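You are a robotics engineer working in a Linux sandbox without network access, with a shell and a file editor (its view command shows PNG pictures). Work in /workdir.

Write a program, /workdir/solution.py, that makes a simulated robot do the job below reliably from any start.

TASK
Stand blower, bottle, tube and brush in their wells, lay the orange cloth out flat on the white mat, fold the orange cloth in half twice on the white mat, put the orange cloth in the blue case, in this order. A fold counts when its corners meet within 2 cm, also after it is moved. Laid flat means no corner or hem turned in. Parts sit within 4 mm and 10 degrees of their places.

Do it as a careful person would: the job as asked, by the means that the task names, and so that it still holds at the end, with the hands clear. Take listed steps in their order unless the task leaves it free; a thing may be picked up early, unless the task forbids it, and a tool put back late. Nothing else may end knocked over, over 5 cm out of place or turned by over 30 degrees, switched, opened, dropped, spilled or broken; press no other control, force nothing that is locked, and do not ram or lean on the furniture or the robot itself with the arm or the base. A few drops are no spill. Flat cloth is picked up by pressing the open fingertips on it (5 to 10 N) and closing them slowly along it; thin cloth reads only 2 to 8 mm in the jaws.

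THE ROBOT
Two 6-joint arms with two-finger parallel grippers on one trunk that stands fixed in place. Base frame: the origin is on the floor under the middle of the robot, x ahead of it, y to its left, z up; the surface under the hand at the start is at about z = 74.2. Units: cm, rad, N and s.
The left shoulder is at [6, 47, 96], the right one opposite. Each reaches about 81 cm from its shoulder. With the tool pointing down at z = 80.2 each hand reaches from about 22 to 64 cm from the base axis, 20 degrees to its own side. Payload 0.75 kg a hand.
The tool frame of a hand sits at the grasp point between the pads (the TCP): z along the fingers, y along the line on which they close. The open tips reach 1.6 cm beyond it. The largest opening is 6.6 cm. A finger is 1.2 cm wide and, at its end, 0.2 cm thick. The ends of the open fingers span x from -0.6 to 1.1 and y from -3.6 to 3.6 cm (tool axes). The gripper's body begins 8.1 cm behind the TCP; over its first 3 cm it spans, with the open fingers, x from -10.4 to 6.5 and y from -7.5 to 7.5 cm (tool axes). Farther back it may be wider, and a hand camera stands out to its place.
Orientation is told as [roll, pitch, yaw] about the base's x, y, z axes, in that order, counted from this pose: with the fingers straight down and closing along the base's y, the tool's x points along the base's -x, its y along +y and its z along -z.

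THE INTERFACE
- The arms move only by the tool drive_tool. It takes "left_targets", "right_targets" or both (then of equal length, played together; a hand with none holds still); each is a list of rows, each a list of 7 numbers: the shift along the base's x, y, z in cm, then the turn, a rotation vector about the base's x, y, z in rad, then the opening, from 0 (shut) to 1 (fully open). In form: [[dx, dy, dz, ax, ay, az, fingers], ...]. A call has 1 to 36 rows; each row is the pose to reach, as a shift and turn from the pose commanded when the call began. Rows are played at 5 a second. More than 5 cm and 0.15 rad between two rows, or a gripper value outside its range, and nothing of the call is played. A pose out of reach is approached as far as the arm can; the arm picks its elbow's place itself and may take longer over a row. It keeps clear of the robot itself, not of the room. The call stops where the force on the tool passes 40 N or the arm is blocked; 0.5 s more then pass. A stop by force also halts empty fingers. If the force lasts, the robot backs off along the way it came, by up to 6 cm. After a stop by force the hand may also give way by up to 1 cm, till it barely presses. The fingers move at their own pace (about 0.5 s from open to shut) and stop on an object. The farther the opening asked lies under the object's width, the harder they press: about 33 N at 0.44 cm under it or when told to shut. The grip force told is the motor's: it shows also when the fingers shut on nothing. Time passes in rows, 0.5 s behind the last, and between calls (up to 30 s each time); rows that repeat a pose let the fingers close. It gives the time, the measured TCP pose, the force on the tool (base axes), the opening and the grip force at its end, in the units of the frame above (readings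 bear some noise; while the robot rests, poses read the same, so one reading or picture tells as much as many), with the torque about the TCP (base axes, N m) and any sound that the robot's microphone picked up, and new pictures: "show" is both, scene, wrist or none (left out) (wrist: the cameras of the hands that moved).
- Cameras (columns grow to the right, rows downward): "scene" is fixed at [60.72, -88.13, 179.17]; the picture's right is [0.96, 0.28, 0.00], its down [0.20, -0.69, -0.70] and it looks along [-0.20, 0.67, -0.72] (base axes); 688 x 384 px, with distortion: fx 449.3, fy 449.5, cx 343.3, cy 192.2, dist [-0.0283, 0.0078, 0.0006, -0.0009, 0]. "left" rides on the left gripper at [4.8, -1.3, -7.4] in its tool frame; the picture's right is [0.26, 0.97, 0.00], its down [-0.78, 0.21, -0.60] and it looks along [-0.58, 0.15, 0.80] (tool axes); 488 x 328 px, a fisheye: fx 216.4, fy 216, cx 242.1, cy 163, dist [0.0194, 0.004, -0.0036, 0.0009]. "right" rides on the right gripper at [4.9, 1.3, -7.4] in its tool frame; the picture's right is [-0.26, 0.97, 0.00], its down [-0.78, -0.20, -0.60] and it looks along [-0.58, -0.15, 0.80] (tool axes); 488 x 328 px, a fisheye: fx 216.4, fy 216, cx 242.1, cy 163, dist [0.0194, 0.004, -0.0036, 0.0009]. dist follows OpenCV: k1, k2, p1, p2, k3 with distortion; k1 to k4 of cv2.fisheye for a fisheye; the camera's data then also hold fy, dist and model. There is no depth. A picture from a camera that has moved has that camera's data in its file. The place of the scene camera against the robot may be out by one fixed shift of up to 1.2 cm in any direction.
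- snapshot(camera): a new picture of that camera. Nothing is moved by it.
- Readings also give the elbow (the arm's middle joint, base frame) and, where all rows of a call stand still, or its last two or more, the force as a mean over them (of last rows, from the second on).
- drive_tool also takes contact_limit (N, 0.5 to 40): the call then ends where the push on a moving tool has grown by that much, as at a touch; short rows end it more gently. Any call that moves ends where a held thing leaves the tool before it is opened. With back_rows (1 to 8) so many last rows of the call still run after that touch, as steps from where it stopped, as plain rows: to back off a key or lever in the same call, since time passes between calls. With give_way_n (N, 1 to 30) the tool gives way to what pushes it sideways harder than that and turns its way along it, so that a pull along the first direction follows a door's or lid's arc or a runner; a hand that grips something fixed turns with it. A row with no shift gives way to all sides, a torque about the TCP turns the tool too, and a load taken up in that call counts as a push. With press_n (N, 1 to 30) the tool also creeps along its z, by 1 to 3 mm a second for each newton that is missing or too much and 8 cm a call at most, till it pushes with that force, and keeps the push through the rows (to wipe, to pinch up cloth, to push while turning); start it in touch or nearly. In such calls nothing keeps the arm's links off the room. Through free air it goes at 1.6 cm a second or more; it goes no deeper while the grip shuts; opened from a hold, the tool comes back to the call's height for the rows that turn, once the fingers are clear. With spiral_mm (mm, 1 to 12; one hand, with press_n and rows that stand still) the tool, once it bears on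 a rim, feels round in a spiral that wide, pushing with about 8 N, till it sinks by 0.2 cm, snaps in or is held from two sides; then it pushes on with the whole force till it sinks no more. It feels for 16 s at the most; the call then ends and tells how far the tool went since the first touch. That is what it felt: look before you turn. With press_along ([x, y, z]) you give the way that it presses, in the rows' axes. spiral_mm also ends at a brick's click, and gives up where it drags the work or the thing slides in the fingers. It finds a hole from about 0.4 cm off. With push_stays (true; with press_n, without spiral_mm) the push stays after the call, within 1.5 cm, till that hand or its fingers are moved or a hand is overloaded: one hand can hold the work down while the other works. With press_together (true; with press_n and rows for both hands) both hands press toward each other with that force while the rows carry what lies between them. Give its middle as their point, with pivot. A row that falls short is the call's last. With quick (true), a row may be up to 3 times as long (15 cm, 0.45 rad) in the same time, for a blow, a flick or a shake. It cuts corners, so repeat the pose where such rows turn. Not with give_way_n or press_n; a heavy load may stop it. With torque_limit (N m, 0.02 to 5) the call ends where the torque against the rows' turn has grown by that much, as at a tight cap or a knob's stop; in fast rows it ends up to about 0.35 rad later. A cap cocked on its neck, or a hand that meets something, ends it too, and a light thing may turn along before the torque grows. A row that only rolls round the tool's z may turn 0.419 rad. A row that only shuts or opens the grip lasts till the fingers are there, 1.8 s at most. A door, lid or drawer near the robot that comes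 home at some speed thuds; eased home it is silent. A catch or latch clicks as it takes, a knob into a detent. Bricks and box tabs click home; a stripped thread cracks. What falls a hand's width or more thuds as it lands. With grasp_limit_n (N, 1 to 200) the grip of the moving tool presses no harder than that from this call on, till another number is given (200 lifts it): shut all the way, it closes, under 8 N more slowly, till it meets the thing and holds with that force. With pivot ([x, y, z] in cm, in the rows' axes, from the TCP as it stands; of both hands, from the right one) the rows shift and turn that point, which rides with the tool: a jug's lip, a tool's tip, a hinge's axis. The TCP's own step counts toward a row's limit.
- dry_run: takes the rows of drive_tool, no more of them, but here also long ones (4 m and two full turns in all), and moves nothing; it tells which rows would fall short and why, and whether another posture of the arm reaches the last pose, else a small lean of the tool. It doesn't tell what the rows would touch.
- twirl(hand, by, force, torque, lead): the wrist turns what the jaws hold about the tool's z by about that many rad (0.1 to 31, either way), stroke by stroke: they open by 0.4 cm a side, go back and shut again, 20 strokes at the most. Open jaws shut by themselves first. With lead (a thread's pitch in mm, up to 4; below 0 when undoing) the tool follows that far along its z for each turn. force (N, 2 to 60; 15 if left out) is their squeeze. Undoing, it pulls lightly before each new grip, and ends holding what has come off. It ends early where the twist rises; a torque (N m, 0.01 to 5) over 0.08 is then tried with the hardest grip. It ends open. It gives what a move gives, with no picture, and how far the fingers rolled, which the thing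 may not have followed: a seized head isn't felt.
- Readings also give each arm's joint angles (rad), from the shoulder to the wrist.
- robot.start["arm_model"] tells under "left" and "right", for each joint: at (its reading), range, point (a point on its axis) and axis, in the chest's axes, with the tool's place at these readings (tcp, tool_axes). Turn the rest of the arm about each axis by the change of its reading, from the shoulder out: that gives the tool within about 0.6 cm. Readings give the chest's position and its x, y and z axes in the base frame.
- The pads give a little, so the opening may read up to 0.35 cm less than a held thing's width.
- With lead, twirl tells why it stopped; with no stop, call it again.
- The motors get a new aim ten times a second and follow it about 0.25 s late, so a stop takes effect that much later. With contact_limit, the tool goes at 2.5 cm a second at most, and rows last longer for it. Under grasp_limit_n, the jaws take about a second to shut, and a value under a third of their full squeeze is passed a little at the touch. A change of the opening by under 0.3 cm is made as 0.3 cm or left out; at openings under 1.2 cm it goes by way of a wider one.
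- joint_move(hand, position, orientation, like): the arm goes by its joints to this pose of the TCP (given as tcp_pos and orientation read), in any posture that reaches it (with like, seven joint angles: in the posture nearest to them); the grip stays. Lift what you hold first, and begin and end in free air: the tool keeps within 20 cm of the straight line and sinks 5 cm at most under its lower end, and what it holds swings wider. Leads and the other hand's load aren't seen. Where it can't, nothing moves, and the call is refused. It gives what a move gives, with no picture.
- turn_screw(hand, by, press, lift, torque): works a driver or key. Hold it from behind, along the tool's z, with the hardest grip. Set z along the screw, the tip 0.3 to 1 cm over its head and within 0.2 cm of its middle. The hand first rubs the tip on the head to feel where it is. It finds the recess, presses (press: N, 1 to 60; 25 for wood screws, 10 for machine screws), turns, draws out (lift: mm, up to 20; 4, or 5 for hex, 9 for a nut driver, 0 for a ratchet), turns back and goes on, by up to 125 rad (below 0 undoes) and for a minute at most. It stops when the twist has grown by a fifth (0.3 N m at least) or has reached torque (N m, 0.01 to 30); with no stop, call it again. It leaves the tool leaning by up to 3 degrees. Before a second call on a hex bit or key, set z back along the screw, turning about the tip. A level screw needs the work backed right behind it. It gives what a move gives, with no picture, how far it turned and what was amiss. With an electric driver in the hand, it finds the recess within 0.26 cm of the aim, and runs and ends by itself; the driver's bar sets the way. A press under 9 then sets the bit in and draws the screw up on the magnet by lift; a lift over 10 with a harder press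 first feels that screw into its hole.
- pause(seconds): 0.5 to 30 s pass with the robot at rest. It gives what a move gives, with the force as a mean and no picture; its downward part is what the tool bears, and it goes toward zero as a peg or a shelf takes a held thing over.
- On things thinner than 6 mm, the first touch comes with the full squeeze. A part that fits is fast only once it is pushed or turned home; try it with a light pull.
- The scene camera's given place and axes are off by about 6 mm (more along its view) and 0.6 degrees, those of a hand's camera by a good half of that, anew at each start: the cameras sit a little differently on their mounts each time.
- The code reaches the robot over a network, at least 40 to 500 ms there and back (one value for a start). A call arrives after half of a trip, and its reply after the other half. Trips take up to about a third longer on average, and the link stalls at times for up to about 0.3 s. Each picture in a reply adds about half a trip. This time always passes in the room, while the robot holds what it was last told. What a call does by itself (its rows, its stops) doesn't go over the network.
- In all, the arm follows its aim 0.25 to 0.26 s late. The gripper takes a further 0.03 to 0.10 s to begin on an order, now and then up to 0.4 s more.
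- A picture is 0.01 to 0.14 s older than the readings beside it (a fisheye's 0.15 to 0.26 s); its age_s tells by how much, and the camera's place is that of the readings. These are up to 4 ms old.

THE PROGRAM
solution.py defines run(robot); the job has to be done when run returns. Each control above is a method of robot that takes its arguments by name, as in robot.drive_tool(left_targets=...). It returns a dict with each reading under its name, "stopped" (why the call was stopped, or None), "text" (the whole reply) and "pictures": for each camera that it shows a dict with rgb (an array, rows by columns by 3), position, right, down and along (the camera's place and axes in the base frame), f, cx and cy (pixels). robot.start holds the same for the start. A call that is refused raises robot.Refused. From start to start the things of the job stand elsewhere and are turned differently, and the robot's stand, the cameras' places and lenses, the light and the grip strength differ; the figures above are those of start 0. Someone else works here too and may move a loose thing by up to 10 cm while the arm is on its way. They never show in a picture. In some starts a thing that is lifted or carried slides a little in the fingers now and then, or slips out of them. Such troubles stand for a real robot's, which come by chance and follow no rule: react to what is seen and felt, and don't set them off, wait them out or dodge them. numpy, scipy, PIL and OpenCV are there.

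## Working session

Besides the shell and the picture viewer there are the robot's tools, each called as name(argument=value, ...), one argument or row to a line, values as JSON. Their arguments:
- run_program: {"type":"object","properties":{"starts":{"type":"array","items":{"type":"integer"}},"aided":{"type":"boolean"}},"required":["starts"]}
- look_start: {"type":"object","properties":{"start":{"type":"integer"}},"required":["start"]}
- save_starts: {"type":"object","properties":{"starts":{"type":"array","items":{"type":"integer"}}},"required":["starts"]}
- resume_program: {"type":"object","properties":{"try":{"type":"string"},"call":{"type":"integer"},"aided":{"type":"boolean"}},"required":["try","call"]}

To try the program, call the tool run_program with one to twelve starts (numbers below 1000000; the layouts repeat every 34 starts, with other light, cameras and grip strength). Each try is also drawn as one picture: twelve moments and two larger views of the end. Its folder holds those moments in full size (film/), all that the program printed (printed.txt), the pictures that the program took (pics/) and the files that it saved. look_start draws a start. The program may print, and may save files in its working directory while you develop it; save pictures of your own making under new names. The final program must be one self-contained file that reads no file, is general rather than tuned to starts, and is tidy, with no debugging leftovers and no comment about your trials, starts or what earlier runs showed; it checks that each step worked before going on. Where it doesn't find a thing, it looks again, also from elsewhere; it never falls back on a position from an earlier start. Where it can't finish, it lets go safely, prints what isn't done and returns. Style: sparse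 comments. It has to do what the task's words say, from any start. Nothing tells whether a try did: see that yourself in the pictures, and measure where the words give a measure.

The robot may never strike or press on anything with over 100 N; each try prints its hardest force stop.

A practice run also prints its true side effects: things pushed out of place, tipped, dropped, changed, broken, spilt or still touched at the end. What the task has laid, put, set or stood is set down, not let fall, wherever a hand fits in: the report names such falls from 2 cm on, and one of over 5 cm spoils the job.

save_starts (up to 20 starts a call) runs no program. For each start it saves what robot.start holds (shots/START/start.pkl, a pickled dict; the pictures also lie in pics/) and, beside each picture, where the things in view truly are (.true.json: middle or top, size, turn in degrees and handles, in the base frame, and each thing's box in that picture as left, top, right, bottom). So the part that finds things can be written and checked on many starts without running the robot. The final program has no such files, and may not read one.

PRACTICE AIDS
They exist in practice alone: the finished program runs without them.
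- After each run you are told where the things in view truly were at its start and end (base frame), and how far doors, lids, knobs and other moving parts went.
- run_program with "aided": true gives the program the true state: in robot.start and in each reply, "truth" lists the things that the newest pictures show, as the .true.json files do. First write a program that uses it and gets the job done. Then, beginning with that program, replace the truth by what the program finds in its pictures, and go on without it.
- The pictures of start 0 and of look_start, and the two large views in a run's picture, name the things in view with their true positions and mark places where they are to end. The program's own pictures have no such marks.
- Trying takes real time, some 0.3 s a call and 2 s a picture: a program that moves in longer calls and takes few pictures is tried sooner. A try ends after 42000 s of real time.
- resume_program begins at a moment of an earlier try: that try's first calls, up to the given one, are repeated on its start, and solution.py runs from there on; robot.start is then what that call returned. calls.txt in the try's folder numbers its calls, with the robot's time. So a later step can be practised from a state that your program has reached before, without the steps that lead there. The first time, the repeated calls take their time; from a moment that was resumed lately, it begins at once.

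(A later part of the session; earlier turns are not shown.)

```bash
cd /workdir && cat src/e_outline.py; sed -n '/^class Arm/,$p' src/a_core.py
```

```text
# ---------------------------------------------------------------- seeing cloth

SIDE = 29.8
# after no, one and two folds: least and most area, shortest and longest sides, deepest dent
SHAPES = ((805, 920, (27.5, 31.5), 1.1),
          (390, 470, ([13.2, 28, 13.2, 28], [15.9, 31, 15.9, 31]), 1.3),
          (180, 245, (12.8, 16.1), 1.5))


def is_orange(rgb):
    red, green, blue = np.moveaxis(rgb, -1, 0)
    clipped = red > 238
    return np.maximum(red - green, clipped * (green - blue)) > 0.085 * (rgb.sum(-1) + 20)


class Vertex:
    """A place where the outline turns sharply; it may be a corner of the cloth or only the end of a fold."""

    def __init__(self, outline, index):
        self.index = index
        self.point = outline.at(index)
        self.ways, self.runs, lines, bends = [], [], [], []
        for sense in (1, -1):
            points = outline.at(index + sense * np.arange(3, 14))
            way = np.linalg.svd(points - points.mean(0))[2][0]
            way *= np.sign(way @ (points[-1] - points[0]))
            self.ways.append(way)
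            lines.append(points.mean(0))
            bends.append(np.abs(cross(way, points - points.mean(0))).max())
            self.runs.append(outline.straight_run(index, sense))
        self.angle = np.arccos(np.clip(self.ways[0] @ self.ways[1], -1, 1))
        self.outward = -unit(self.ways[0] + self.ways[1])
        tip = lines[0] + self.ways[0] * cross(lines[1] - lines[0], self.ways[1]) / (cross(*self.ways) + 1e-6)
        self.blunt, self.bend = norm(tip - self.point), max(bends)
        self.score = np.exp(-((self.angle - np.pi / 2) / 0.3) ** 2 - (self.blunt / 0.8) ** 2 - (self.bend / 0.25) ** 2)


class Outline:
    """The outline of the cloth on the table, counterclockwise, as some pictures agree on it."""

    STEP = 0.25

    def __init__(self, views, centre):
        self.views = views
        self.grid = Grid(centre, 42, 0.14)
        cloth, bare = np.any([self.cover(view) for view in views], 0)
        mask = cv2.morphologyEx((cloth & ~bare).astype(np.uint8), cv2.MORPH_CLOSE, np.ones((3, 3)))
        contours = cv2.findContours(mask, cv2.RETR_EXTERNAL, cv2.CHAIN_APPROX_NONE)[0]
        self.area = max(map(cv2.contourArea, contours), default=0) * self.grid.step**2
        if self.area < 50:
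            raise Lost("the cloth is not in sight")
        contour = max(contours, key=cv2.contourArea)
        self.mask = cv2.drawContours(np.zeros_like(mask), [contour], -1, 1, -1) > 0
        self.centre = at_height(self.grid.xy[self.mask].mean(0), MAT_Z)
        self.whole = np.sum(ndimage.binary_dilation(self.mask, iterations=2) & ~cloth & ~bare) < 25
        points = ndimage.gaussian_filter1d(self.grid.origin + self.grid.step * contour[:, 0, ::-1], 1.2, axis=0, mode="wrap")
        if cross(points, np.roll(points, -1, 0)).sum() < 0:
            points = points[::-1]
        length = np.r_[0, np.cumsum(norm(np.diff(points, axis=0)))]
        self.points = at_height(np.c_[[np.interp(np.arange(0, length[-1], self.STEP), length, c) for c in points.T]].T, MAT_Z)
        ahead, behind = (unit(np.roll(self.points, shift, 0) - self.points) for shift in (-7, 7))
        sharpness = np.where(cross(ahead, behind) > 0, (ahead * behind).sum(1), -1)
        peaks = (sharpness > -0.8) & (sharpness == ndimage.maximum_filter1d(sharpness, 13, mode="wrap"))
        self.vertices = [Vertex(self, index) for index in np.flatnonzero(peaks)]

    def cover(self, view):
        """Where the picture shows cloth, and where it shows that there is none."""
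        rgb = self.grid.draw(view, view.colours(), MAT_Z + 0.1)
        orange = is_orange(rgb)
        return orange, ~orange & ((rgb.max(-1) > 85) | (greenness(rgb) > 0.06))

    def moved_in(self, view):
        return np.sum(ndimage.binary_erosion(self.mask, iterations=9) & self.cover(view)[1]) * self.grid.step**2 > 14

    def at(self, index):
        return self.points[index % len(self.points)]

    def straight_run(self, index, sense):
        """For how many steps from this point on the outline stays about straight."""
        points = self.at(index + sense * np.arange(int(SIDE / self.STEP) + 4))
        for count in range(8, len(points), 2):
            chord = points[count] - points[0]
            if np.abs(cross(unit(chord), points[:count] - points[0])).max() > 0.3 + 0.03 * norm(chord):
                break
        return count - 2

    def depth(self, points):
        """How far points lie inside the outline."""
        contour = self.points[:, :2].astype(np.float32)
        return np.array([cv2.pointPolygonTest(contour, (float(x), float(y)), True) for x, y, _ in np.atleast_2d(points)])

    def quad(self, yaw=0.0):
        """Where straight lines fitted to the four sides meet, counterclockwise from the near right."""
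        corners = at_height(cv2.boxPoints(cv2.minAreaRect(self.points[:, :2].astype(np.float32))), MAT_Z)
        middle = corners.mean(0)
        corners = np.array(sorted(corners, key=lambda corner: wrap(bearing(corner - middle) - yaw)))
        for _ in range(2):
            lines = []
            for a, b in zip(corners, np.roll(corners, -1, 0)):
                share, inside = (self.points - a) @ (b - a) / norm(b - a) ** 2, cross(unit(b - a), self.points - a)
                near = self.points[(np.abs(share - 0.5) < 0.42) & (inside < 4)]
                if len(near) < 8:
                    return corners
                fit = cv2.fitLine(near[:, :2].astype(np.float32), cv2.DIST_L1, 0, 0.01, 0.01).ravel()
                lines.append((at_height(fit[2:], MAT_Z), at_height(fit[:2], 0.0)))
            corners = np.array([p + u * cross(q - p, v) / (cross(u, v) + 1e-6) for (p, u), (q, v) in zip(lines[-1:] + lines, lines)])
        return corners

    def sides(self):
        """The lengths of the right, far, left and near side."""
        return norm(np.roll(self.quad(), -1, 0) - self.quad())

    def yaw(self):
        near_right, far_right, far_left, near_left = self.quad()
        return bearing(far_right + far_left - near_right - near_left)

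    def dents(self):
        """How far the outline falls short of its four corners, and of its sides at the most."""
        corners = self.quad()
        along = np.vstack([np.linspace(a, b, 21)[2:-2] for a, b in zip(corners, np.roll(corners, -1, 0))])
        return -self.depth(corners), -self.depth(along).min()

    def is_folded(self, times):
        """Whether this is the outline of the whole cloth, a half or a quarter of it, with nothing turned in or standing out."""
        least, most, (short, long), dent = SHAPES[times]
        sides, (corners, along) = self.sides(), self.dents()
        return (self.whole and least < self.area < most and corners.max() < dent and along < dent + 0.3
                and np.all(sides > short) and np.all(sides < long))
class Arm:
    """Kinematics, calibration and motion of one arm. Poses are true TCP poses unless named nominal."""

    # joint zeros, base shift, base tilt, link lengths, camera shift, camera turn, tool shift
    PRIOR = np.r_[0.04, 0.015, 0.015, [0.04] * 3, 2.0, 2.0, 0.6, [0.01] * 2, [0.2] * 2, [0.5] * 3, [0.006] * 3, [0.05] * 3]
    FRICTION = np.array([2.0, 19.5, 5.5, 2.0, 3.5, 1.0]) / 1000

    def __init__(self, rig, name):
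        self.rig, self.name = rig, name
        self.side = 1 if name == "left" else -1
        start = rig.reading
        model = start["arm_model"][name]
        chest, axes = np.array(start["chest position"]), orthonormal(np.array(start["chest axes"]).T)
        self.q0 = np.array(model["at"])[JOINTS]
        self.limits = np.array(model["range"])[JOINTS]
        self.points = chest + np.array(model["point"])[JOINTS] @ axes.T
        self.axes = unit(np.array(model["axis"])[JOINTS]) @ axes.T
        self.p0, self.R0 = chest + axes @ model["tcp"], axes @ orthonormal(np.array(model["tool_axes"]).T)
        self.shoulder = self.points[1]
        self.errors = np.zeros(len(self.PRIOR))
        self.play = np.zeros(6)
        self.grip = 1.0
        self.white = np.ones(3)
        self.hidden = None
        self.mount = None
        self.sightings = []
        self.finger_edges = None

    # -- model

    @property
    def q(self):
        return np.array(self.rig.reading[self.name + "_joint angles"])[JOINTS]

    @property
    def opening(self):
        return self.rig.reading[self.name + "_opening"]

    @property
    def pose(self):
        return self.forward(self.q)[:2]

    @property
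    def tip(self):
        p, R = self.pose
        return p + R @ TIP

    @property
    def closing(self):
        return bearing(self.pose[1][:, 1])

    @property
    def slope(self):
        return self.pose[1][2, 1]

    @property
    def force(self):
        return np.array(self.rig.reading[self.name + "_contact_force"])

    def forward(self, q, errors=None):
        """TCP, tool axes, and the points and axes of the joints."""
        e = self.errors if errors is None else errors
        R = rot([e[9], e[10], 0])
        t = self.shoulder - R @ self.shoulder + e[6:9]
        points, axes = np.empty((6, 3)), np.empty((6, 3))
        for i in range(6):
            if i in (2, 3):
                t = t + R @ unit(self.points[i] - self.points[i - 1]) * e[9 + i]
            points[i], axes[i] = R @ self.points[i] + t, R @ self.axes[i]
            R = R @ rot(self.axes[i] * (q[i] + e[i] - self.q0[i]))
            t = points[i] - R @ self.points[i]
        return R @ (self.p0 + self.R0 @ e[19:22]) + t, R @ self.R0, points, axes

    def nominal(self, q):
        return self.forward(q, np.zeros_like(self.errors))[:2]

    def inverse(self, p, R, q=None, slack=False):
        """Joint readings for a pose, well inside the joints' ranges, or None; with slack, near enough will do."""
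        if q is None:
            yaw = bearing(p - 20 * R[:, 2] - self.shoulder)
            roll = rotvec(attitude(yaw).T @ R)[2]
            q = np.array([-self.side * yaw, 0.3, 1.3, 0, 1.2, roll * np.sign(self.axes[5] @ self.R0[:, 2])])
        low, high = self.limits[:, 0] + 0.08, self.limits[:, 1] - 0.08
        low[2] = 0.3 if slack else 0.45
        for _ in range(25):
            now, turn, points, axes = self.forward(q)
            miss = np.r_[p - now, 20 * rotvec(R @ turn.T)]
            if np.abs(miss).max() < 0.005:
                return q
            J = np.vstack([np.cross(axes, now - points).T, 20 * axes.T])
            step = np.linalg.solve(J.T @ J + 0.05 * np.eye(6), J.T @ miss)
            q = np.clip(q + step * min(1, 0.5 / np.abs(step).max()), low, high)
        return q if slack and np.abs(miss).max() < 1.5 else None

    def leaning(self, tip, closing, leans):
        """The first of these leans (level vectors, rad) that leaves the arm an easy reach, else the best."""
        tilts = norm(leans)[:, None]
        along = unit(leans) * np.sin(tilts) - UP * np.cos(tilts)
        wrist = tip - HAND_LENGTH * along - self.shoulder - self.errors[6:9]
        reach = norm(wrist) + 0.25 * np.maximum(0.0, -wrist[:, 2])
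        best = np.argmin(np.maximum(reach, EASY_REACH))
        z = along[best]
        y = unit(np.cross(z, heading(closing + np.pi / 2)))
        R = np.array([np.cross(y, z), y, z]).T
        return (tip - R @ TIP, R), reach[best]

    def hand(self, tip, closing, lean=np.zeros(3)):
        """A pose with the fingertips at tip and tool y along the bearing closing, leaning out as far as the reach needs."""
        outward = heading(bearing(tip - self.shoulder))
        return self.leaning(tip, closing, lean + np.outer(np.linspace(0, 1.3, 200), outward))[0]

    def radial_hand(self, tip):
        return self.hand(tip, bearing(tip - self.shoulder) + np.pi / 2)

    def level_hand(self, tip, closing, lean=np.zeros(3)):
        """As hand, but with both fingertips at one height; None where no such pose reaches."""
        across = heading(closing + np.pi / 2)
        outward = across * np.sign(across @ (tip - self.shoulder))
        pose, reach = self.leaning(tip, closing, np.outer(np.arange(lean @ outward, 0.76, 0.02), outward))
        return pose if reach < EASY_REACH + 0.8 else None

    def reach(self, pose):
        """How far the wrist lies from the shoulder."""
        p, R = pose
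        return norm(p + R @ TIP - HAND_LENGTH * R[:, 2] - self.shoulder - self.errors[6:9])

    def raised(self, pose, height):
        """The pose lifted, and drawn in as far as the reach needs."""
        p, R = pose[0] + max(height, 0) * UP, pose[1]
        return p - max(0, self.reach((p, R)) - EASY_REACH) * heading(bearing(p - self.shoulder)), R

    def reaches(self, *poses):
        """Whether these poses keep the elbow and the wrist bent."""
        return all(self.reach(pose) < EASY_REACH + 0.8 and (q := self.inverse(*pose)) is not None and q[4] > 0.17 for pose in poses)

    def camera(self, p, R, errors=None):
        e = self.errors if errors is None else errors
        return p + R @ (self.mount[0] + e[13:16]), R @ rot(e[16:19]) @ self.mount[1]

    def view(self, reading):
        view = View(reading["pictures"][self.name])
        view.q = np.array(reading[self.name + "_joint angles"])[JOINTS]
        view.opening = reading[self.name + "_opening"]
        view.white = self.white
        p, R = self.nominal(view.q)
        if self.mount is None:
            self.mount = R.T @ (view.p - p), R.T @ view.R
        view.hidden = self.hidden if view.opening > FULL_OPEN - 0.3 else None
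        # the camera's given place is finer than the joint readings
        _, _, points, axes = self.forward(view.q, np.zeros_like(self.errors))
        J = np.vstack([np.cross(axes, view.p - points).T, 20 * axes.T])
        miss = np.r_[view.p - p - R @ self.mount[0], 20 * rotvec(view.R @ (R @ self.mount[1]).T)]
        view.q = view.q + np.linalg.solve(J.T @ J + 25 * np.eye(6), J.T @ miss)
        return self.corrected(view)

    def corrected(self, view, errors=None):
        tool = self.forward(view.q, errors)[:2]
        view = view.placed(*self.camera(*tool, errors))
        view.tool = tool
        return view

    # -- calibration

    def fit(self, scale):
        def misses(e):
            parts = [e / self.PRIOR * scale]
            for view, (points, pixels, normal) in self.sightings:
                parts.append(0.5 * ((self.corrected(view, e).project(points) - pixels) * normal).sum(1))
            if self.finger_edges:
                view, points, pixels, normal = self.finger_edges
                seen = view.placed(*self.camera(np.zeros(3), np.eye(3), e)).project(points)
                parts.append(0.7 * ((seen - pixels) * normal).sum(1))
            return np.concatenate(parts)

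        for _ in range(3):
            r = misses(self.errors)
            J = np.array([misses(self.errors + d) - r for d in np.diag(self.PRIOR * 0.01)]).T / 0.01
            weight = 1 / (1 + (r / scale) ** 2)
            weight[:len(self.PRIOR)] = 1
            self.errors = self.errors - self.PRIOR * np.linalg.solve(J.T * weight @ J, J.T * weight @ r)
        return np.median(np.abs(r[len(self.PRIOR):])) * 2

    def calibrate(self, views, mat):
        """Fits the arm's errors to the mat's edges and the outline of the fingers; gives the miss in pixels."""
        backdrop = np.percentile([view.rgb.mean(-1) for view in views], 80, axis=0).astype(np.float32)
        backdrop = cv2.GaussianBlur(backdrop, (0, 0), 0.7)
        outline, tangents = finger_outline()
        for reach in (45, 25, 12, 5, 3):
            self.sightings = [(view, mat.edges_in(self.corrected(view), reach)) for view in views]
            if reach < 30:
                in_hand = views[0].placed(*self.camera(np.zeros(3), np.eye(3)))
                uv, normal, steps, strips = in_hand.across(outline, tangents, reach + 1)
                grey = sample(backdrop, strips)
                j, height = peak(grey[:, 4:] - grey[:, :-4])
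                found = height > 8
                pixels = uv + normal * (steps[2] + 0.5 * j)[:, None]
                self.finger_edges = views[0], outline[found], pixels[found], normal[found]
            miss = self.fit(reach / 10)
        blobs = ndimage.label(backdrop < 0.4 * np.percentile(backdrop, 90))[0]
        rim = np.r_[blobs[-1], blobs[:, 0], blobs[:, -1]]
        self.hidden = ndimage.binary_dilation(ndimage.binary_fill_holes(np.isin(blobs, rim[rim > 0])), iterations=3)
        whites = np.vstack([mat.white_in(self.corrected(view)) for view in views])
        if len(whites) > 20:
            self.white = np.median(whites, 0)
        return miss if sum(len(s[1][0]) for s in self.sightings) > 150 else np.inf

    # -- motion

    def lead(self, q, play):
        """How far the joints must be told past q to get there against sag and friction."""
        _, _, points, _ = self.forward(q)
        arm = norm((0.45 * points[2] + 0.55 * points[5] - self.shoulder)[:2])
        return q + self.FRICTION * play - np.array([0, 0.0006 * arm, 0, 0, 0, 0])

    def sweep(self, start, end, shares):
        """Poses on the way between two, swung about the shoulder and with the wrist kept off its stop."""
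        ends = []
        for p, R in (start, end):
            yaw = bearing(p - self.shoulder)
            R = rot(-UP * yaw) @ R
            lean = unit(np.cross(R[:, 2], UP)) * np.arccos(np.clip(-R[2, 2], -1, 1))
            ends.append(np.r_[yaw, norm((p - self.shoulder)[:2]), p[2], lean, rotvec(rot(-lean) @ R @ TOOL_DOWN)[2]])
        change = ends[1] - ends[0]
        if abs(wrap(change[-1])) < 0.6:
            change[-1] = wrap(change[-1])
        return [(at_height(self.shoulder + x[1] * heading(x[0]), x[2]), rot(UP * x[0]) @ rot(x[3:6]) @ attitude(x[6]))
                for x in ends[0] + np.outer(shares, change)]

    def passes(self, start, end):
        return self.reaches(*self.sweep(start, end, np.linspace(0.1, 0.9, 9)))

    def rows(self, poses, grips, pace=1):
        """Rows of drive_tool that take the true tool through these poses, with the joints and their play at the end."""
        q, play = self.q, self.play
        p0, R0 = self.nominal(self.lead(q, play))
        rows, last = [], np.zeros(6)
        for (p, R), grip in zip(poses, grips):
            ahead = self.inverse(p, R, q, slack=True)
            if ahead is None:
                raise OutOfReach(f"the {self.name} hand cannot reach {np.round(p)}")
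            play = np.clip(play + (ahead - q) / np.maximum(0.15 * self.FRICTION, 0.001), -1, 1)
            q = ahead
            p, R = self.nominal(self.lead(q, play))
            step = np.r_[p - p0, rotvec(R @ R0.T)] - last
            last = last + step / max(1, norm(step[:3]) / (4.9 * pace), norm(step[3:]) / (0.145 * pace))
            rows.append([*map(float, last), float(grip)])
        return rows, q, play


class Rig:
    """The robot: both arms, their cameras and the scene camera."""

    def __init__(self, robot):
        self.robot = robot
        self.reading = robot.start
        self.left, self.right = Arm(self, "left"), Arm(self, "right")
        self.arms = self.left, self.right
        self.scene_pose = None
        self.scene_white = np.ones(3)

    def call(self, tool, **arguments):
        try:
            reply = getattr(self.robot, tool)(**arguments)
        except self.robot.Refused as refusal:
            raise Trouble(f"{tool} was refused: {refusal}") from refusal
        self.reading = {**self.reading, **reply}
        return reply

    def look(self, arm):
        return arm.view({**self.reading, **self.call("snapshot", camera=arm.name)})

    def scene(self, reply=None):
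        view = View((reply or self.call("snapshot", camera="scene"))["pictures"]["scene"])
        view.white = self.scene_white
        return view.placed(*self.scene_pose) if self.scene_pose else view

    def follow(self, paths, grips=None, rest=1, **options):
        """Plays equally long lists of poses, one for each arm; gives the reason for a stop, if any."""
        grips = grips or {}
        paths = {arm: list(path) + [path[-1]] * rest for arm, path in paths.items()}
        count = len(next(iter(paths.values())))
        openings = {arm: np.r_[np.linspace(arm.grip, grips.get(arm, arm.grip), count - rest + 1)[1:],
                               [grips.get(arm, arm.grip)] * rest] for arm in paths}
        for arm, path in paths.items():
            if count > 36:
                arm.rows(path, openings[arm])
        for part in np.array_split(np.arange(count), -(-count // 36)):
            before = {arm: arm.q for arm in paths}
            plans = {arm: arm.rows([path[i] for i in part], openings[arm][part], 3 if options.get("quick") else 1)
                     for arm, path in paths.items()}
            reply = self.call("drive_tool", **{arm.name + "_targets": plan[0] for arm, plan in plans.items()}, **options)
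            for arm, (_, q, play) in plans.items():
                # a joint that has not moved has only taken up play
                taken_up = np.clip(play + (q - arm.q) / arm.FRICTION, -1, 1)
                arm.play = play if reply["stopped"] else np.where(np.abs(arm.q - before[arm]) > 0.005, play, taken_up)
                arm.grip = openings[arm][part[-1]]
            if reply["stopped"]:
                return reply["stopped"]
        return None

    def move(self, routes, grips=None, step=2.5, rest=1, **options):
        """Sweeps each arm through its list of poses, all in step."""
        def rows_for(arm, leg):
            poses = arm.sweep(*routes[arm][leg:leg + 2], np.linspace(0, 1, 7))
            return 6 * max(max(norm(b[0] - a[0]) / step, norm(rotvec(b[1] @ a[1].T)) / min(0.1, 0.06 * step))
                           for a, b in zip(poses, poses[1:]))

        routes = {arm: [arm.pose] + list(route) for arm, route in routes.items()}
        paths = {arm: [] for arm in routes}
        for leg in range(len(next(iter(routes.values()))) - 1):
            shares = np.linspace(0, 1, int(max(rows_for(arm, leg) for arm in routes)) + 2)[1:]
            for arm, route in routes.items():
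                paths[arm] += arm.sweep(*route[leg:leg + 2], shares)
        return self.follow(paths, grips, rest, **options)

    def trace(self, routes, grips=None, step=2.0, rest=1, leans=None, **options):
        """Moves the fingertips through lists of (point, bearing of closing), all in step."""
        nodes, leans = {}, {**dict.fromkeys(routes, np.zeros(3)), **(leans or {})}
        for arm, route in routes.items():
            closing = route[0][1] + wrap(arm.closing - route[0][1])
            nodes[arm] = np.array([[*arm.tip, closing]] + [[*point, angle] for point, angle in route])
        misfit = {arm: rotvec(arm.pose[1] @ arm.hand(n[0, :3], n[0, 3], leans[arm])[1].T) for arm, n in nodes.items()}
        rows = np.max([np.maximum(norm(np.diff(n[:, :3], axis=0)) / step, np.abs(np.diff(n[:, 3])) / 0.09)
                       for n in nodes.values()], axis=0)
        rows[0] = max(rows[0], max(norm(m) for m in misfit.values()) / 0.08, 1)
        marks = np.r_[0, np.cumsum(rows)]
        times = np.linspace(0, marks[-1], int(marks[-1]) + 2)[1:]
        paths = {arm: [] for arm in routes}
        for arm, n in nodes.items():
            for time in times:
                node = np.array([np.interp(time, marks, column) for column in n.T])
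                R = rot(misfit[arm] * max(0, 1 - time / marks[1])) @ arm.hand(node[:3], node[3], leans[arm])[1]
                paths[arm].append((node[:3] - R @ TIP, R))
        return self.follow(paths, grips, rest, **options)

    def go(self, arm, *poses, grip=None, **options):
        return self.move({arm: poses}, None if grip is None else {arm: grip}, **options)

    def lower(self, arm, pose, heights, **options):
        """Comes down towards a pose in stages, each of which corrects what friction left of the last."""
        for height in heights:
            if self.go(arm, (pose[0] + height * UP, pose[1]), step=0.8, **options):
                return False
        return True

    def fingers(self, grips, rows=2, **options):
        """Sets the openings and leaves the arms as they are."""
        targets = {arm.name + "_targets": [[0.0] * 6 + [float(g)] for g in np.r_[np.linspace(arm.grip, grip, rows + 1)[1:], grip]]
                   for arm, grip in grips.items()}
        for arm, grip in grips.items():
            arm.grip = grip
        return self.call("drive_tool", **targets, **options)
```

```bash
cd /workdir && cat e66.py; echo ------; cat e75.py; echo ------; grep -n "^def \|^class " dev.py; cat show.sh
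```

```text
def turn(c,o,angle=-np.pi/2,r=11,press=4,grow=1.0,goal=(-3,-3),off=5,n=20):
    nr,fr,fl,nl=o.quad(); m=(nr+fr+fl+nl)/4; v=unit(fl+nl-fr-nr); u=np.cross(v,UP); G=c.mat.point(*goal)
    path={a:[m+s*(G-m)+rot(s*angle*UP)@(a.side*(r+s*grow)*v-np.sign(angle)*a.side*off*u) for s in np.linspace(0,1,n)] for a in c.arms}
    grips={}
    for a,P in path.items():
        far=max(P,key=lambda p:norm(p-a.shoulder)); z=a.radial_hand(far)[1][:,2]
        grips[a]=Grip(P[0],bearing(far-a.shoulder)+np.pi/2,0.0,lean=unit(at_height(z,0))*np.arccos(-z[2]))
    assert all(c.can_take(a,g) for a,g in grips.items())
    log('gap',min(arms_gap({a:(g.pose[0]+path[a][i]-g.point,g.pose[1]) for a,g in grips.items()}) for i in range(n)))
    c.hover(grips); c.touch_down(grips,press)
    c.bear_down({a:[(p-P[0],0.0) for p in P[1:]+P[-1:]] for a,P in path.items()},press); tell(c,'turned')
    c.lift_off(grips); c.cloth_at=G
def m2(c,o,w=6,press=9,ins=(2,2),lean=.55,sq=15,way=1,slack=.98,low=1.3,top=17,shift=0,ang=-1.65,sweep=4,path=((18.4,14),(14,11),(4,4))):
    turn(c,o,ang); o=c.see_cloth(32)
    nr,fr,fl,nl=o.quad(); mids=(nl+fl)/2,(nr+fr)/2; across=unit(mids[0]-mids[1]); u=np.cross(across,UP); W=way*c.mat.R[:,0]
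    G={a:Grip(m-i*a.side*across+shift*way*u,bearing(across)-a.side*np.pi/2,w,lean=-lean*a.side*across) for a,m,i in zip(c.arms,mids,ins)}
    assert all(c.can_take(a,g) for a,g in G.items())
    log('gap',arms_gap({a:g.pose for a,g in G.items()}),[g.pose[1][:,2] for g in G.values()])
    c.hover(G); c.pinch(G,press,sq); tell(c,'pinch'); snap(c,'pinch',*G)
    first=(c.left.tip+c.right.tip)/2; end=c.mat.point(-3+9*way,-3); offs={a:slack*at_height(a.tip-first,0.) for a in G}; t=wrap(np.pi/2-bearing(across))
    leans={a:-lean*a.side*c.mat.R[:,1] for a in G}
    def along(*ps,**k): c.draw({a:[(at_height(p,MAT_Z+z)+rot(UP*s*t)@offs[a],g.closing+s*t) for p,z,s in ps] for a,g in G.items()},step=1.5,leans=leans,**k)
    along((first,top,0),(end-20*W,top,1),rest=4); tell(c,'hang'); snap(c,'hang',*G)
    along(*[(end-b*W,z,1) for b,z in list(path)+[(0,low)]]); tell(c,'down'); snap(c,'down',*G)
    c.release(dict.fromkeys(G,sweep*W),leans); tell(c,'FOLDED'); snap(c,'end'); c.cloth_at=end-7*W
def run(robot):
    e=Exp(robot,'/workdir/runs/116_start87/packed'); V.update(popq()); log('SEEN 0 VARIANT',V)
    def body(c):
        c.cloth_at=c.mat.point(-4,3); o=c.see_cloth(32)
        m2(c,o,**V)
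        o=seen(c,27); SNAPS.extend([draw_note(NOTES[-1],k,210,12,o) for k in (0,1)]); sheet(SNAPS,'sheet.png',6)
    record(e.c,robot,body)
------
def catch(c,flap=(2.9,2.6),gap=1.0,ins=(2.2,2.2),lean=(.5,.5),tilt=(.06,.04),press=5,sq=200,pre=0,rows=6,out=1.0,drift=1.):
    c.outline=o=Outline([c.look(a) for a in c.arms],c.mat.point(-3,-3)) if c.left.tip[2]>95 else c.see_cloth(30)
    L,R=c.arms; nr,fr,fl,nl=Q=corners_of(o); held=nl,nr; across=unit(nl-nr); way=np.cross(across,UP); G={}; o0=cc(c)
    for a,p,i,l,f,t in zip(c.arms,held,ins,lean,flap,tilt):
        cl=bearing(across)-a.side*np.pi/2; w=f+gap
        G[a]=g=Grip(p-i*a.side*across+(f-w/2)*way,cl,w,drift*w/2*way,-l*a.side*across,t*heading(cl)@way)
        c.can_take(a,g); g.lean=-a.side*across*np.arccos(-g.pose[1][2,2])
    c.move({a:[a.raised(g.pose,6)] for a,g in G.items()},step=4,rest=0); c.touch_down(G,press,.6)
    if pre:
        staged(c,{R:G[R]},press,sq,(0,),rows,arms=[]); c.go(R,(R.pose[0]+pre*UP,R.pose[1])); staged(c,{L:G[L]},press,sq,(0,),rows,arms=[L])
    else: staged(c,G,press,sq,(0,),rows,arms=[L])
    P={a:a.pose for a in G}; w0=L.opening
    if pre: P[R]=P[R][0]-pre*UP,P[R][1]
    c.move({a:[(p+6*UP+2*way,S)] for a,(p,S) in P.items()},step=1.5); near(c,'up',L); o1=cc(c)
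    log('TRY',V['now'],'HELD' if norm(o1[2:]-L.tip).max()<4.2 else 'lost',norm(o1[2:]-L.tip),w0,L.opening,R.opening,'before',(o0[2]-o0[3]),o0[0]-o0[1],o0[3,0])
    c.move({a:[(p+.4*UP-.5*way,S)] for a,(p,S) in P.items()},step=1.5)
    c.follow({a:[(p+.4*UP-(.5+s*(G[a].width/2+out))*way,S) for s in np.linspace(0,1,5)[1:]] for a,(p,S) in P.items()},{a:(G[a].width+out)/6.6 for a in G},grasp_limit_n=200); c.lift_off(G); c.cloth_at=o.centre
def run(robot):
    e=Exp(robot,'/workdir/runs/116_start87/packed'); Q=popq()
    def body(c):
        for v in Q: V['now']=v; catch(c,**v)
    record(e.c,robot,body)
------
5:def state_of(c):
9:class U(pickle.Unpickler):
12:def plain(o):
17:def unplain(o):
25:def dump(o,name): pickle.dump(plain(o),open(name+'.pkl','wb'))
26:def load(name): return unplain(pickle.load(open(name if name.endswith('.pkl') else name+'.pkl','rb')))
27:def checkpoint(c,name):
29:def restore(cls,robot,name):
41:def truth(c,name):
43:def sheet(ims,name,cols=3,scale=1):
52:def log(*a):
54:def ct(c):
57:class Exp:
73:def pinch(c,goals,width=4.0,force=4,z=MAT_Z,hover=6,rows=6):
87:def held(c,x,z,half,turn,y=0):
90:def run2(c,*ws,**k): return c.trace({a:[w[a] for w in ws] for a in c.arms},**k)
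91:def forces(c): return c.reading['left_contact_force'],c.reading['right_contact_force']
92:def lay(e,near=-15.5):
106:def reach_pinch(c,a,p,yaw):
110:def pinch2(c,goals,force=4,z=MAT_Z,rows=7,keep=1.0):
131:def overview(e,tag=''):
134:def slope(a): return np.degrees(a.pose[1][2,1])
135:def press(c,arms,rows,force):
137:def pinch3(c,a,p,cl,w,force=4,bias=0,fix=True,rows=7):
152:def unpinch(c,a,w,force=3):
155:def tr(c,item,foot):
160:def record(cls,robot,body):
189:def overlay(v,it,f,axis=UP,h=None,size=380):
198:def note(c,o):
204:def draw_note(n,k=0,size=420,half=27,o=None,label=''):
216:def snap(c,tag,*arms):
224:def HOOK(*a): pass
225:def zoom(c,tag,p,half=60):
229:def lay_exp(robot,variants,far=1,name='029_start3'):
246:def pairs(c):
249:def seen(c,h=37):
251:def trial(c,arm,point,closing,w,press,rows=6,drift=np.zeros(3),squeeze=200,lift=3,tag='',lean=np.zeros(3),undo=True):
264:def close(c,arm,p,tag,swings=(0,),h=13):
271:def stroke(c,lines,press=2,closing=None,w=0.0,rate=.6):
282:def corners_log(c,tag):
284:def cc(c):
286:def eye(c,arm,p,yaw,dist=9,h=3.5,lean=.75):
289:def edge_trial(c,arm,edge,inward,f,slope,press=5,gap=1.0,lift=7,flip=False,lean=np.zeros(3),squeeze=200):
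297:def prows(c,arm,poses,grips,press=None):
304:def finger_pose(point,R,sign,w):
307:def grip_trial(c,arm,kind,edge,inward,flip,idx,f=4,slope=.05,press=5,lift=7,push=3):
330:class Still:
332:def left_end(c): o=cc(c); return at_height([o[[1,2],0].max()+2,o[[1,2],1].max()],MAT_Z),np.array([0,-1,0.]),True,[1,2]
333:def right_hem(c): o=cc(c); return at_height([o[[0,3],0].min(),o[[0,3],1].max()+2],MAT_Z),np.array([1,0,0.]),False,[0,3]
334:def rel(c,tag):
338:def big(c,tag,arm):
340:def snap(c,tag,*arms):
345:def two(c,o,hem=2.0,fold=1.2,lean=.45,flip=0,end=1.0,press=9,back=.5,shift=0,low=2.0):
361:def one(c,o,hem=3.0,shift=0,press=9,top=16,end=-13.5,start=4):
372:def tiny(c,tag,arm,n=8):
374:def stages(c,arm,point,closing,w=6.5,press=9,rows=2,drift=0,marks=(5.5,4.5,3.5,2.5,1.3,0),slope=0,tag=''):
386:def popq():
390:def gather(c,arm,g,press,stop,rise,rows=5):
402:def topview(c,arm,p,tag,n=8):
405:def wide(c,tag,arm,n=6):
407:def snap(c,tag,*arms):
413:def side(c,arm,p,tag,yaw=-np.pi/2,n=6,dist=6,h=4):
418:def hands(c,tag,n=6):
422:def top(c,tag,h=37,half=20):
424:def glide(c,routes,grips=None,step=1.5,rest=1,**k):
433:def relu(c,tag,u):
437:def tell(c,tag):
441:def corner_note(c,view,grid,p):
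447:def held_truly(c):
450:def near(c,tag,a):
454:def staged(c,G,press,sq,marks=(.65,.35,0),rows=3,arms=None):
465:def trail(a,F,g,w,way,pitch=0):
470:def corners_of(o):
#!/bin/bash
cd /workdir; f=""
for r in "$@"; do d=$(ls -d runs/${r}*|head -1); echo == $d; grep -vE "^SEEN [1-9]|^SEEN 0 [0-9]|closing|pinched mid|STEP|shape|true mid" $d/log.txt | sed -E 's/ own .*//; s/ \[5[0-9.]*, -[0-9.]*\]$//' | cut -c1-190; [ -f $d/sheet.png ] && f="$f $d/sheet.png"; done
python3 mont.py 1 1 $f
```

```bash
cd /workdir && python3 - <<'E'
import re
s=open('dev.py').read()
for n in ['staged','near','tell','seen','prows','finger_pose','cc','record','snap','wide','rel']:
    ms=list(re.finditer(r'^def %s\(.*?(?=^def |^class |\Z)'%n,s,re.S|re.M))
    if ms: print(ms[-1].group(0))
m=re.search(r'^class Exp.*?(?=^def |^class |\Z)',s,re.S|re.M); print(m.group(0)[:900])
E
./show.sh 200 203
```

```text
def staged(c,G,press,sq,marks=(.65,.35,0),rows=3,arms=None):
    for m in marks:
        for _ in range(2):
            R={}
            for a,g in G.items():
                gap=a.opening; to=m*g.width
                R[a]=[(s*(gap-to)/g.width*g.drift,(gap+s*(to-gap))/6.6) for s in np.r_[np.linspace(0,1,rows+1)[1:],1]]
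            if not c.bear_down(R,press,grasp_limit_n=sq): break
        if m==0: c.call('pause',seconds=.5)
        tell(c,f'at {m}')
        for a in G if arms is None else arms: near(c,'',a)

def near(c,tag,a):
    v=c.look(a); x=145 if a.side>0 else 120
    im=cv2.resize(v.rgb[20:198,x:x+221][::-1,::-1],(260,210),interpolation=cv2.INTER_CUBIC); im=(255*(im/255.)**.7).astype(np.uint8); im=cv2.addWeighted(im,1.8,cv2.GaussianBlur(im,(0,0),6),-.8,0)
    cv2.putText(im,f'{a.name[0]} {tag} {v.opening}',(3,204),0,.45,(0,0,255),1); SNAPS.append(im); sheet(SNAPS,'sheet.png',6,1)

def tell(c,tag):
    if not truth(c,'cloth'): return log(f'  {tag:8}',[a.opening for a in c.arms])
    o=c.mat.centre
    log(f'  {tag:8}',' '.join('%d:(%.1f %.1f %.1f)'%(i,*p) for i,p in enumerate(cc(c)-o)),'max',round(float(pairs(c).max()),1),[a.opening for a in c.arms],'R (%.1f %.1f %.1f)'%tuple(c.right.tip-o),'L (%.1f %.1f %.1f)'%tuple(c.left.tip-o),'top',truth(c,'cloth')['top_z'],(b:=truth(c,'blower')) and b['centre'][:2])

def seen(c,h=37):
    o=c.see_cloth(h); log('   sides',o.sides(),*o.dents(),'pairs',pairs(c),ct(c)); return o

def prows(c,arm,poses,grips,press=None):
    # rows as relative tool poses from the present one
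    p0,R0=arm.pose
    rows=[[*map(float,p-p0),*map(float,rotvec(R@R0.T)),float(g)] for (p,R),g in zip(poses,grips)]
    k=dict(press_n=press,press_along=[0,0,-1]) if press else {}
    arm.grip=grips[-1]
    return c.call('drive_tool',**{arm.name+'_targets':rows},grasp_limit_n=200,**k)['stopped']

def finger_pose(point,R,sign,w):
    # pose with the finger on the side sign of tool y at point
    return point-R@(TIP+[0,sign*w/2,0]),R

def cc(c):
    t=truth(c,'cloth'); return np.array(t['own_corners'])+getattr(c,'off',0)

def record(cls,robot,body):
    c=cls(robot) if isinstance(cls,type) else cls; c0=Rig.look; shots=[]
    def look(self,arm):
        v=c0(self,arm); v.truth=self.reading.get('truth'); v.t=self.reading['t']; shots.append(v); return v
    Rig.look=look
    call0=Rig.call; n=[0]
    def call(self,tool,**k):
        r=call0(self,tool,**k); n[0]+=1
        m=truth(self,'mat')
        if m and self.mat is not None and hasattr(self,'calibrated') and not hasattr(self,'off'): self.off=self.mat.centre-m['top']
        if r.get('stopped') and 'contact_limit' not in k: log('STOP',n[0],r['stopped'])
        return r
    Rig.call=call; Rig.ncalls=n
    f0=Rig.follow
    def follow(self,paths,*a,**k):
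        if len(getattr(self,'packed',[]))==4:
            B=self.obstacles(); who=[f.name for f in traceback.extract_stack()[-5:-1]]
            if self.right in paths:
                g=min((norm((p+HAND_BALLS[:,:3]@R.T)[:,None]-B[:,:3])-HAND_BALLS[:,3:]-B[:,3]).min() for p,R in paths[self.right])
                if g<2: log('NEAR items',float(g),*who)
            N=len(next(iter(paths.values()))); P={a:paths.get(a,[a.pose]*N) for a in self.arms}
            g=min(arms_gap({a:P[a][i] for a in P}) for i in range(N))
            if g<.5: log('NEAR arms',float(g),*who)
        return f0(self,paths,*a,**k)
    Rig.follow=follow
    try: body(c)
    except Exception as ex:
        log('FAILED',c.reading['t'],traceback.format_exc()[-600:]); print('FAILED',repr(ex))
    dump(shots,'shots')

def snap(c,tag,*arms):
    v=c.scene(); t=truth(c,'cloth'); p=np.array(t['centre']) if t else c.cloth_at
    u=v.project(p).astype(int); im=cv2.copyMakeBorder(v.rgb,100,100,100,100,0)[u[1]+45:u[1]+150,u[0]+35:u[0]+165]
    im=cv2.resize(im,(260,210),interpolation=cv2.INTER_CUBIC); cv2.putText(im,f'{len(NOTES)} {tag}',(5,20),0,.6,(255,255,0),2); SNAPS.append(im); sheet(SNAPS,"sheet.png",6,1)
    for a in arms: wide(c,tag,a)
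V={}

def wide(c,tag,arm,n=6):
    im=c.look(arm).rgb[0:250,90:400]; im=cv2.resize(im,(260,210),interpolation=cv2.INTER_AREA); cv2.putText(im,tag,(3,14),0,.45,(0,0,255),1); SNAPS.append(im); sheet(SNAPS,'sheet.png',n,1)

def rel(c,tag):
    if not truth(c,'cloth'): return log(tag,[(a.opening,c.reading[a.name+'_grasp_force']) for a in c.arms if a.opening<1.5])
    o=cc(c); m=o.mean(0); p=pairs(c)
    log(tag,'mid',m[:2],' '.join(f'{i}:({a:.1f} {b:.1f} {z:.1f})' for i,(a,b,z) in enumerate(np.c_[(o-m)[:,:2],o[:,2]-MAT_Z])),'pairs',p,[(a.opening,c.reading[a.name+'_grasp_force']) for a in c.arms if a.opening<1.5],'top',truth(c,'cloth')['top_z'])

class Exp:
    def __init__(s,robot,name):
        s.c=c=restore(Job if 'Job' in globals() else Folder,robot,name); c.__dict__.setdefault('misses',0); c.stale=0; c.strokes=np.zeros(4); c.wary=True; c.laid=None; s.ims=[]; s.t=time.time()
        for a in c.arms: a.grip=1.0 if a.opening>6.3 else 0.0 if a.opening<1 else a.opening/6.6
    def snap(s,*a,tag=''):
        c=s.c
        for x in a:
            v=c.scene() if x is None else c.look(x); im=v.rgb
            if x is None:
                u=v.project(c.mat.point(0,0,12)).astype(int); x0=int(np.clip(u[0]-122,0,688-244)); y0=int(np.clip(u[1]-82,0,384-164))
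                im=cv2.resize(im[y0:y0+164,x0:x0+244],None,fx=2,fy=2,interpolation=cv2.INTER_CUBIC)
            im=im.copy(); cv2.putText(im,f'{len(s.ims)} {tag}',(5,20),0,.6,(255,255,0),2); s.ims.append(im)
        log(len(s.ims)-1,tag,c.reading['t'],round(time.time()-s.t),ct(c),c.l
== runs/200_start87
SEEN 0 VARIANT {}
  down [ 0.27 -0.16  4.61 74.7  18.1 ] [ 0.05 -0.12 -3.8  74.6  14.3 ]
  at 0     0:(11.2 2.9 0.1) 1:(10.8 2.9 0.3) 2:(-14.9 2.7 1.8) 3:(-14.9 1.8 1.4) max 26.2 [0.22, 0.65] R (-14.7 -9.1 0.8) L (-14.6 0.1 0.7) top 76.9
  top      0:(11.2 2.9 0.1) 1:(10.8 2.9 0.3) 2:(-1.7 2.7 8.2) 3:(-1.8 2.0 7.5) max 15.2 [0.22, 0.19] R (-1.4 -9.5 6.8) L (-1.6 0.2 6.7) top 82.7
  down     0:(12.1 3.1 0.1) 1:(11.8 3.2 0.3) 2:(9.1 2.4 2.8) 3:(8.8 1.6 2.3) max 4.2 [0.22, 0.2] R (9.2 -9.3 1.5) L (8.9 -0.1 1.4) top 77.5
  open     0:(12.1 3.1 0.1) 1:(11.7 3.2 0.2) 2:(12.0 2.7 0.5) 3:(10.0 2.4 0.7) max 2.3 [3.5, 3.52] R (11.0 -9.6 1.2) L (10.8 -0.1 1.2) top 76.4
  FOLDED   0:(12.1 3.1 0.1) 1:(11.7 3.2 0.2) 2:(12.0 2.7 0.5) 3:(10.0 2.4 0.7) max 2.3 [3.5, 3.52] R (14.0 -9.3 8.3) L (13.4 0.2 7.3) top 76.4
  sides [15.3  14.61 15.38 14.51] [0.54 0.72 0.4  0.65] 0.34 220.68
== runs/203_start87
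SEEN 0 VARIANT {'ins': [1.6, 2.2], 'press': 3.5}
  down [ 0.2  -0.18  4.54 74.72 12.7 ] [ 0.06 -0.07 -3.91 74.62  9.3 ]
  at 0     0:(11.2 2.9 0.1) 1:(11.3 2.6 0.2) 2:(-14.9 1.7 3.0) 3:(-15.0 2.1 1.3) max 26.4 [0.27, 0.29] R (-14.4 -9.1 0.7) L (-14.7 0.5 1.0) top 77.2
  top      0:(11.2 2.9 0.1) 1:(11.3 2.6 0.2) 2:(-1.6 2.2 8.9) 3:(-2.0 2.5 7.3) max 15.6 [0.26, 0.2] R (-1.5 -9.6 6.8) L (-1.7 0.9 7.0) top 83.1
  down     0:(12.5 2.8 0.1) 1:(12.7 2.5 0.2) 2:(8.9 1.6 3.3) 3:(8.6 1.8 1.7) max 5.0 [0.31, 0.19] R (9.1 -9.4 1.3) L (8.8 0.2 1.4) top 77.5
  open     0:(12.5 2.8 0.1) 1:(12.7 2.5 0.2) 2:(11.9 2.2 0.4) 3:(10.1 1.9 0.7) max 2.7 [3.49, 3.45] R (11.1 -9.4 1.5) L (10.7 0.3 1.1) top 76.3
  FOLDED   0:(12.5 2.8 0.1) 1:(12.7 2.5 0.2) 2:(11.9 2.2 0.4) 3:(10.1 2.0 0.8) max 2.7 [3.49, 3.45] R (13.7 -9.4 8.1) L (13.5 0.4 7.8) top 76.3
  sides [15.71 14.64 15.69 14.22] [0.5  0.39 0.28 0.6 ] 0.18 224.72
```

View /workdir/v/a.png

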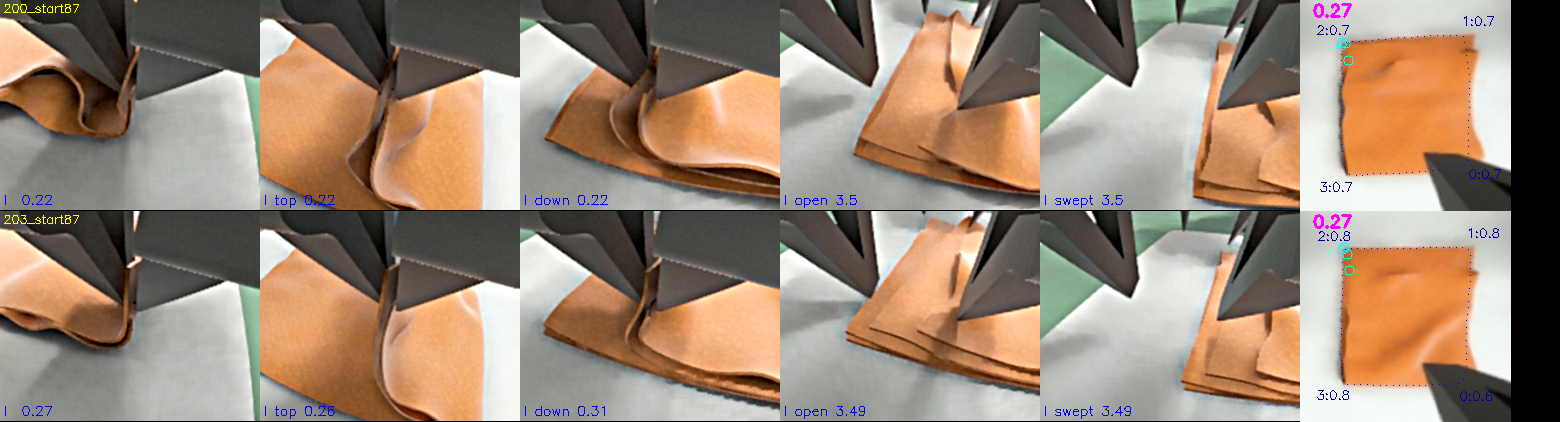

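```bash
cd /workdir && for f in e5[0-9].py e6[0-5].py e7[1-3].py; do echo "== $f: $(grep -h '^def ' $f | grep -v 'def run' | cut -c1-170 | tr '\n' ' ')"; done; cat e65.py | cut -c1-260
```

```text
== e50.py: def absu(c,tag,o,u): def fold2(c,ol): 
== e51.py: def absu(c,tag,o,u): def fold2(c,ol): 
== e52.py: def absu(c,tag,o,u): def fold2(c,ol): 
== e53.py: def absu(c,tag,o,u): def corner_near(c,arm,point,outward,half=5): def fold2(c,ol): def stow2(c,ol): 
== e54.py: 
== e55.py: def twist(c,ol): def drag_stow(self, outline): 
== e56.py: def twist(c,ol): def drag_stow(self, outline): 
== e57.py: 
== e58.py: def stow(self, outline): 
== e59.py: 
== e60.py: 
== e61.py: def mid_fold(c,o,w=4.0,hem=2.5,fold=1.5,press=8,two=1,lean=.45,sq=15,top=17,slack=.95): 
== e62.py: def g_fold(c,o,al=2.5,flap=3.5,slope=.06,lean=.4,press=5,f2=2.4,upl=.4,end=.4): 
== e63.py: def e_fold(c,o,flap=2.4,lean0=.4,first=4.3,comb=2,inset=1.6,deep=1,inw=2.0,slope=-.03,press=5,low=2.0): 
== e64.py: def e_fold(c,o,flap=2.4,lean0=.4,inset=1.3,deep=1,inw=2.0,slope=-.03,press=5,low=2.0,taut=0.0,far=28,aim=1.2): 
== e65.py: def over(c,o,al=6.2,flap=3.5,slope=.06,press=5,top=9,low=1.1,short=1.7,sweep=5.5,dx=.6,op=.3,pr=0): def hang(c,o,al=6.8,flap=3.5,slope=.06,press=5,deep=0): 
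== e71.py: def over(c,o,end=-1,sz=.9,flap=2.8,gap=1.2,ins=(2.2,2.2),lean=(.5,.5),tilt=.06,press=5,pitch=0.,low=1.2,apex=10.5,short=2.0,sweep=5.5,opening=.25,sq=200): 
== e72.py: def m3(c,o,flap=(2.2,2.2),gap=1.2,lean=.55,tilt=(.04,.04),press=5,sq=200,pull=0.,low=1.2,top=17,sweep=3,path=((18.4,14),(14,11),(4,4)),opening=.3): def hover_(c,G): 
== e73.py: def trail(a,F,g,w,way,pitch=0): def over(c,o,sz=1.1,flap=3.8,gap=1.0,ins=(2.2,2.2),lean=(.5,.5),tilt=.04,press=5,pitch=0.,low=1.2,apex=9.5,short=1.5,sweep=6,opening=5,sq=200,rise=0): 
def over(c,o,al=6.2,flap=3.5,slope=.06,press=5,top=9,low=1.1,short=1.7,sweep=5.5,dx=.6,op=.3,pr=0):
    L,R=c.arms; nr,fr,fl,nl=o.quad(); along=unit(fl-nl); inw=np.cross(along,UP); w=flap+1.3
    g=Grip(nl+al*along+(flap-w/2)*inw,bearing(-inw),w,w/2*inw,slope=-slope); assert c.can_take(L,g)
    c.hover({L:g}); c.pinch({L:g},press,200); tell(c,'pinched'); wide(c,'pinched',L)
    P=at_height(L.tip,MAT_Z); Q=nr+(al+dx)*unit(fr-nr)-(flap+short)*inw
    def arc(*ts,**k): c.draw({L:[((P+Q)/2+(P-Q)/2*np.cos(t*np.pi)+(top*np.sin(t*np.pi)+low*t+.3*(1-t))*UP,g.closing) for t in ts]},step=1.2,**k)
    arc(*np.linspace(.1,1,10)); tell(c,'down'); wide(c,'down',L)
    c.fingers({L:op},grasp_limit_n=200); tell(c,'open'); wide(c,'open',L); T=at_height(L.tip,MAT_Z+low)
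    for s in (.33,.66,1):
        c.trace({L:[(T+s*sweep*inw,L.closing)]},step=1); tell(c,'swept'); wide(c,'swept',L)
    c.lift_off([L]); tell(c,'FOLDED')
    c.cloth_at=(nr+fr)/2-7*inw
def hang(c,o,al=6.8,flap=3.5,slope=.06,press=5,deep=0):
    L,R=c.arms; e=Edge(o); u,v=c.mat.R.T[:2]; w=flap+1.3
    g=Grip(e.loose+al*e.along+(flap-w/2)*e.inward,bearing(e.inward),w,w/2*e.inward,slope=slope); assert c.can_take(R,g)
    c.hover({R:g}); c.pinch({R:g},press,200); tell(c,'pinched'); wide(c,'pinched',R)
    def carry(*ps): c.draw({R:[(p,bearing(v)) for p in ps]},step=1.3,rest=3)
    start=c.mat.point(c.hem_line()+al+1,max(-16,-11-c.mat.centre[1])); c.cloth_at=start+12*v
    carry(R.tip+8*UP+2*v,start+29*UP); tell(c,'hang'); snap(c,'hang')
    carry(*[start+way*v+z*UP for way,z in ((1.6,26.5),(6,23))]); tell(c,'touch'); snap(c,'touch')
    carry(*[start+way*v+z*UP for way,z in ((14,16.5),(20,11.5))]); tell(c,'laid'); snap(c,'laid')
    goal=start+4*v-al*u
    for short,z in ((6,8),(2,4),(0,1.3)):
        goal=c.corner_near(goal,-unit(u+v),4+short/2)
        carry(goal+al*u+(flap+.3+short)*v+z*UP)
    tell(c,'down'); wide(c,'down',R); c.unpinch({R:g}); tell(c,'FOLDED')
def run(robot):
    e=Exp(robot,'/workdir/runs/116_start87/packed'); V.update(popq()); log('SEEN 0 VARIANT',V)
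    def body(c):
        c.cloth_at=c.mat.point(-4,3); o=c.see_cloth(32)
        globals()[V.pop('f','over')](c,o,**V)
        o=seen(c,27); SNAPS.append(draw_note(NOTES[-1],0,210,12,o)); sheet(SNAPS[:-1]+SNAPS[-1:],'sheet.png',8,.86)
    record(e.c,robot,body)
```

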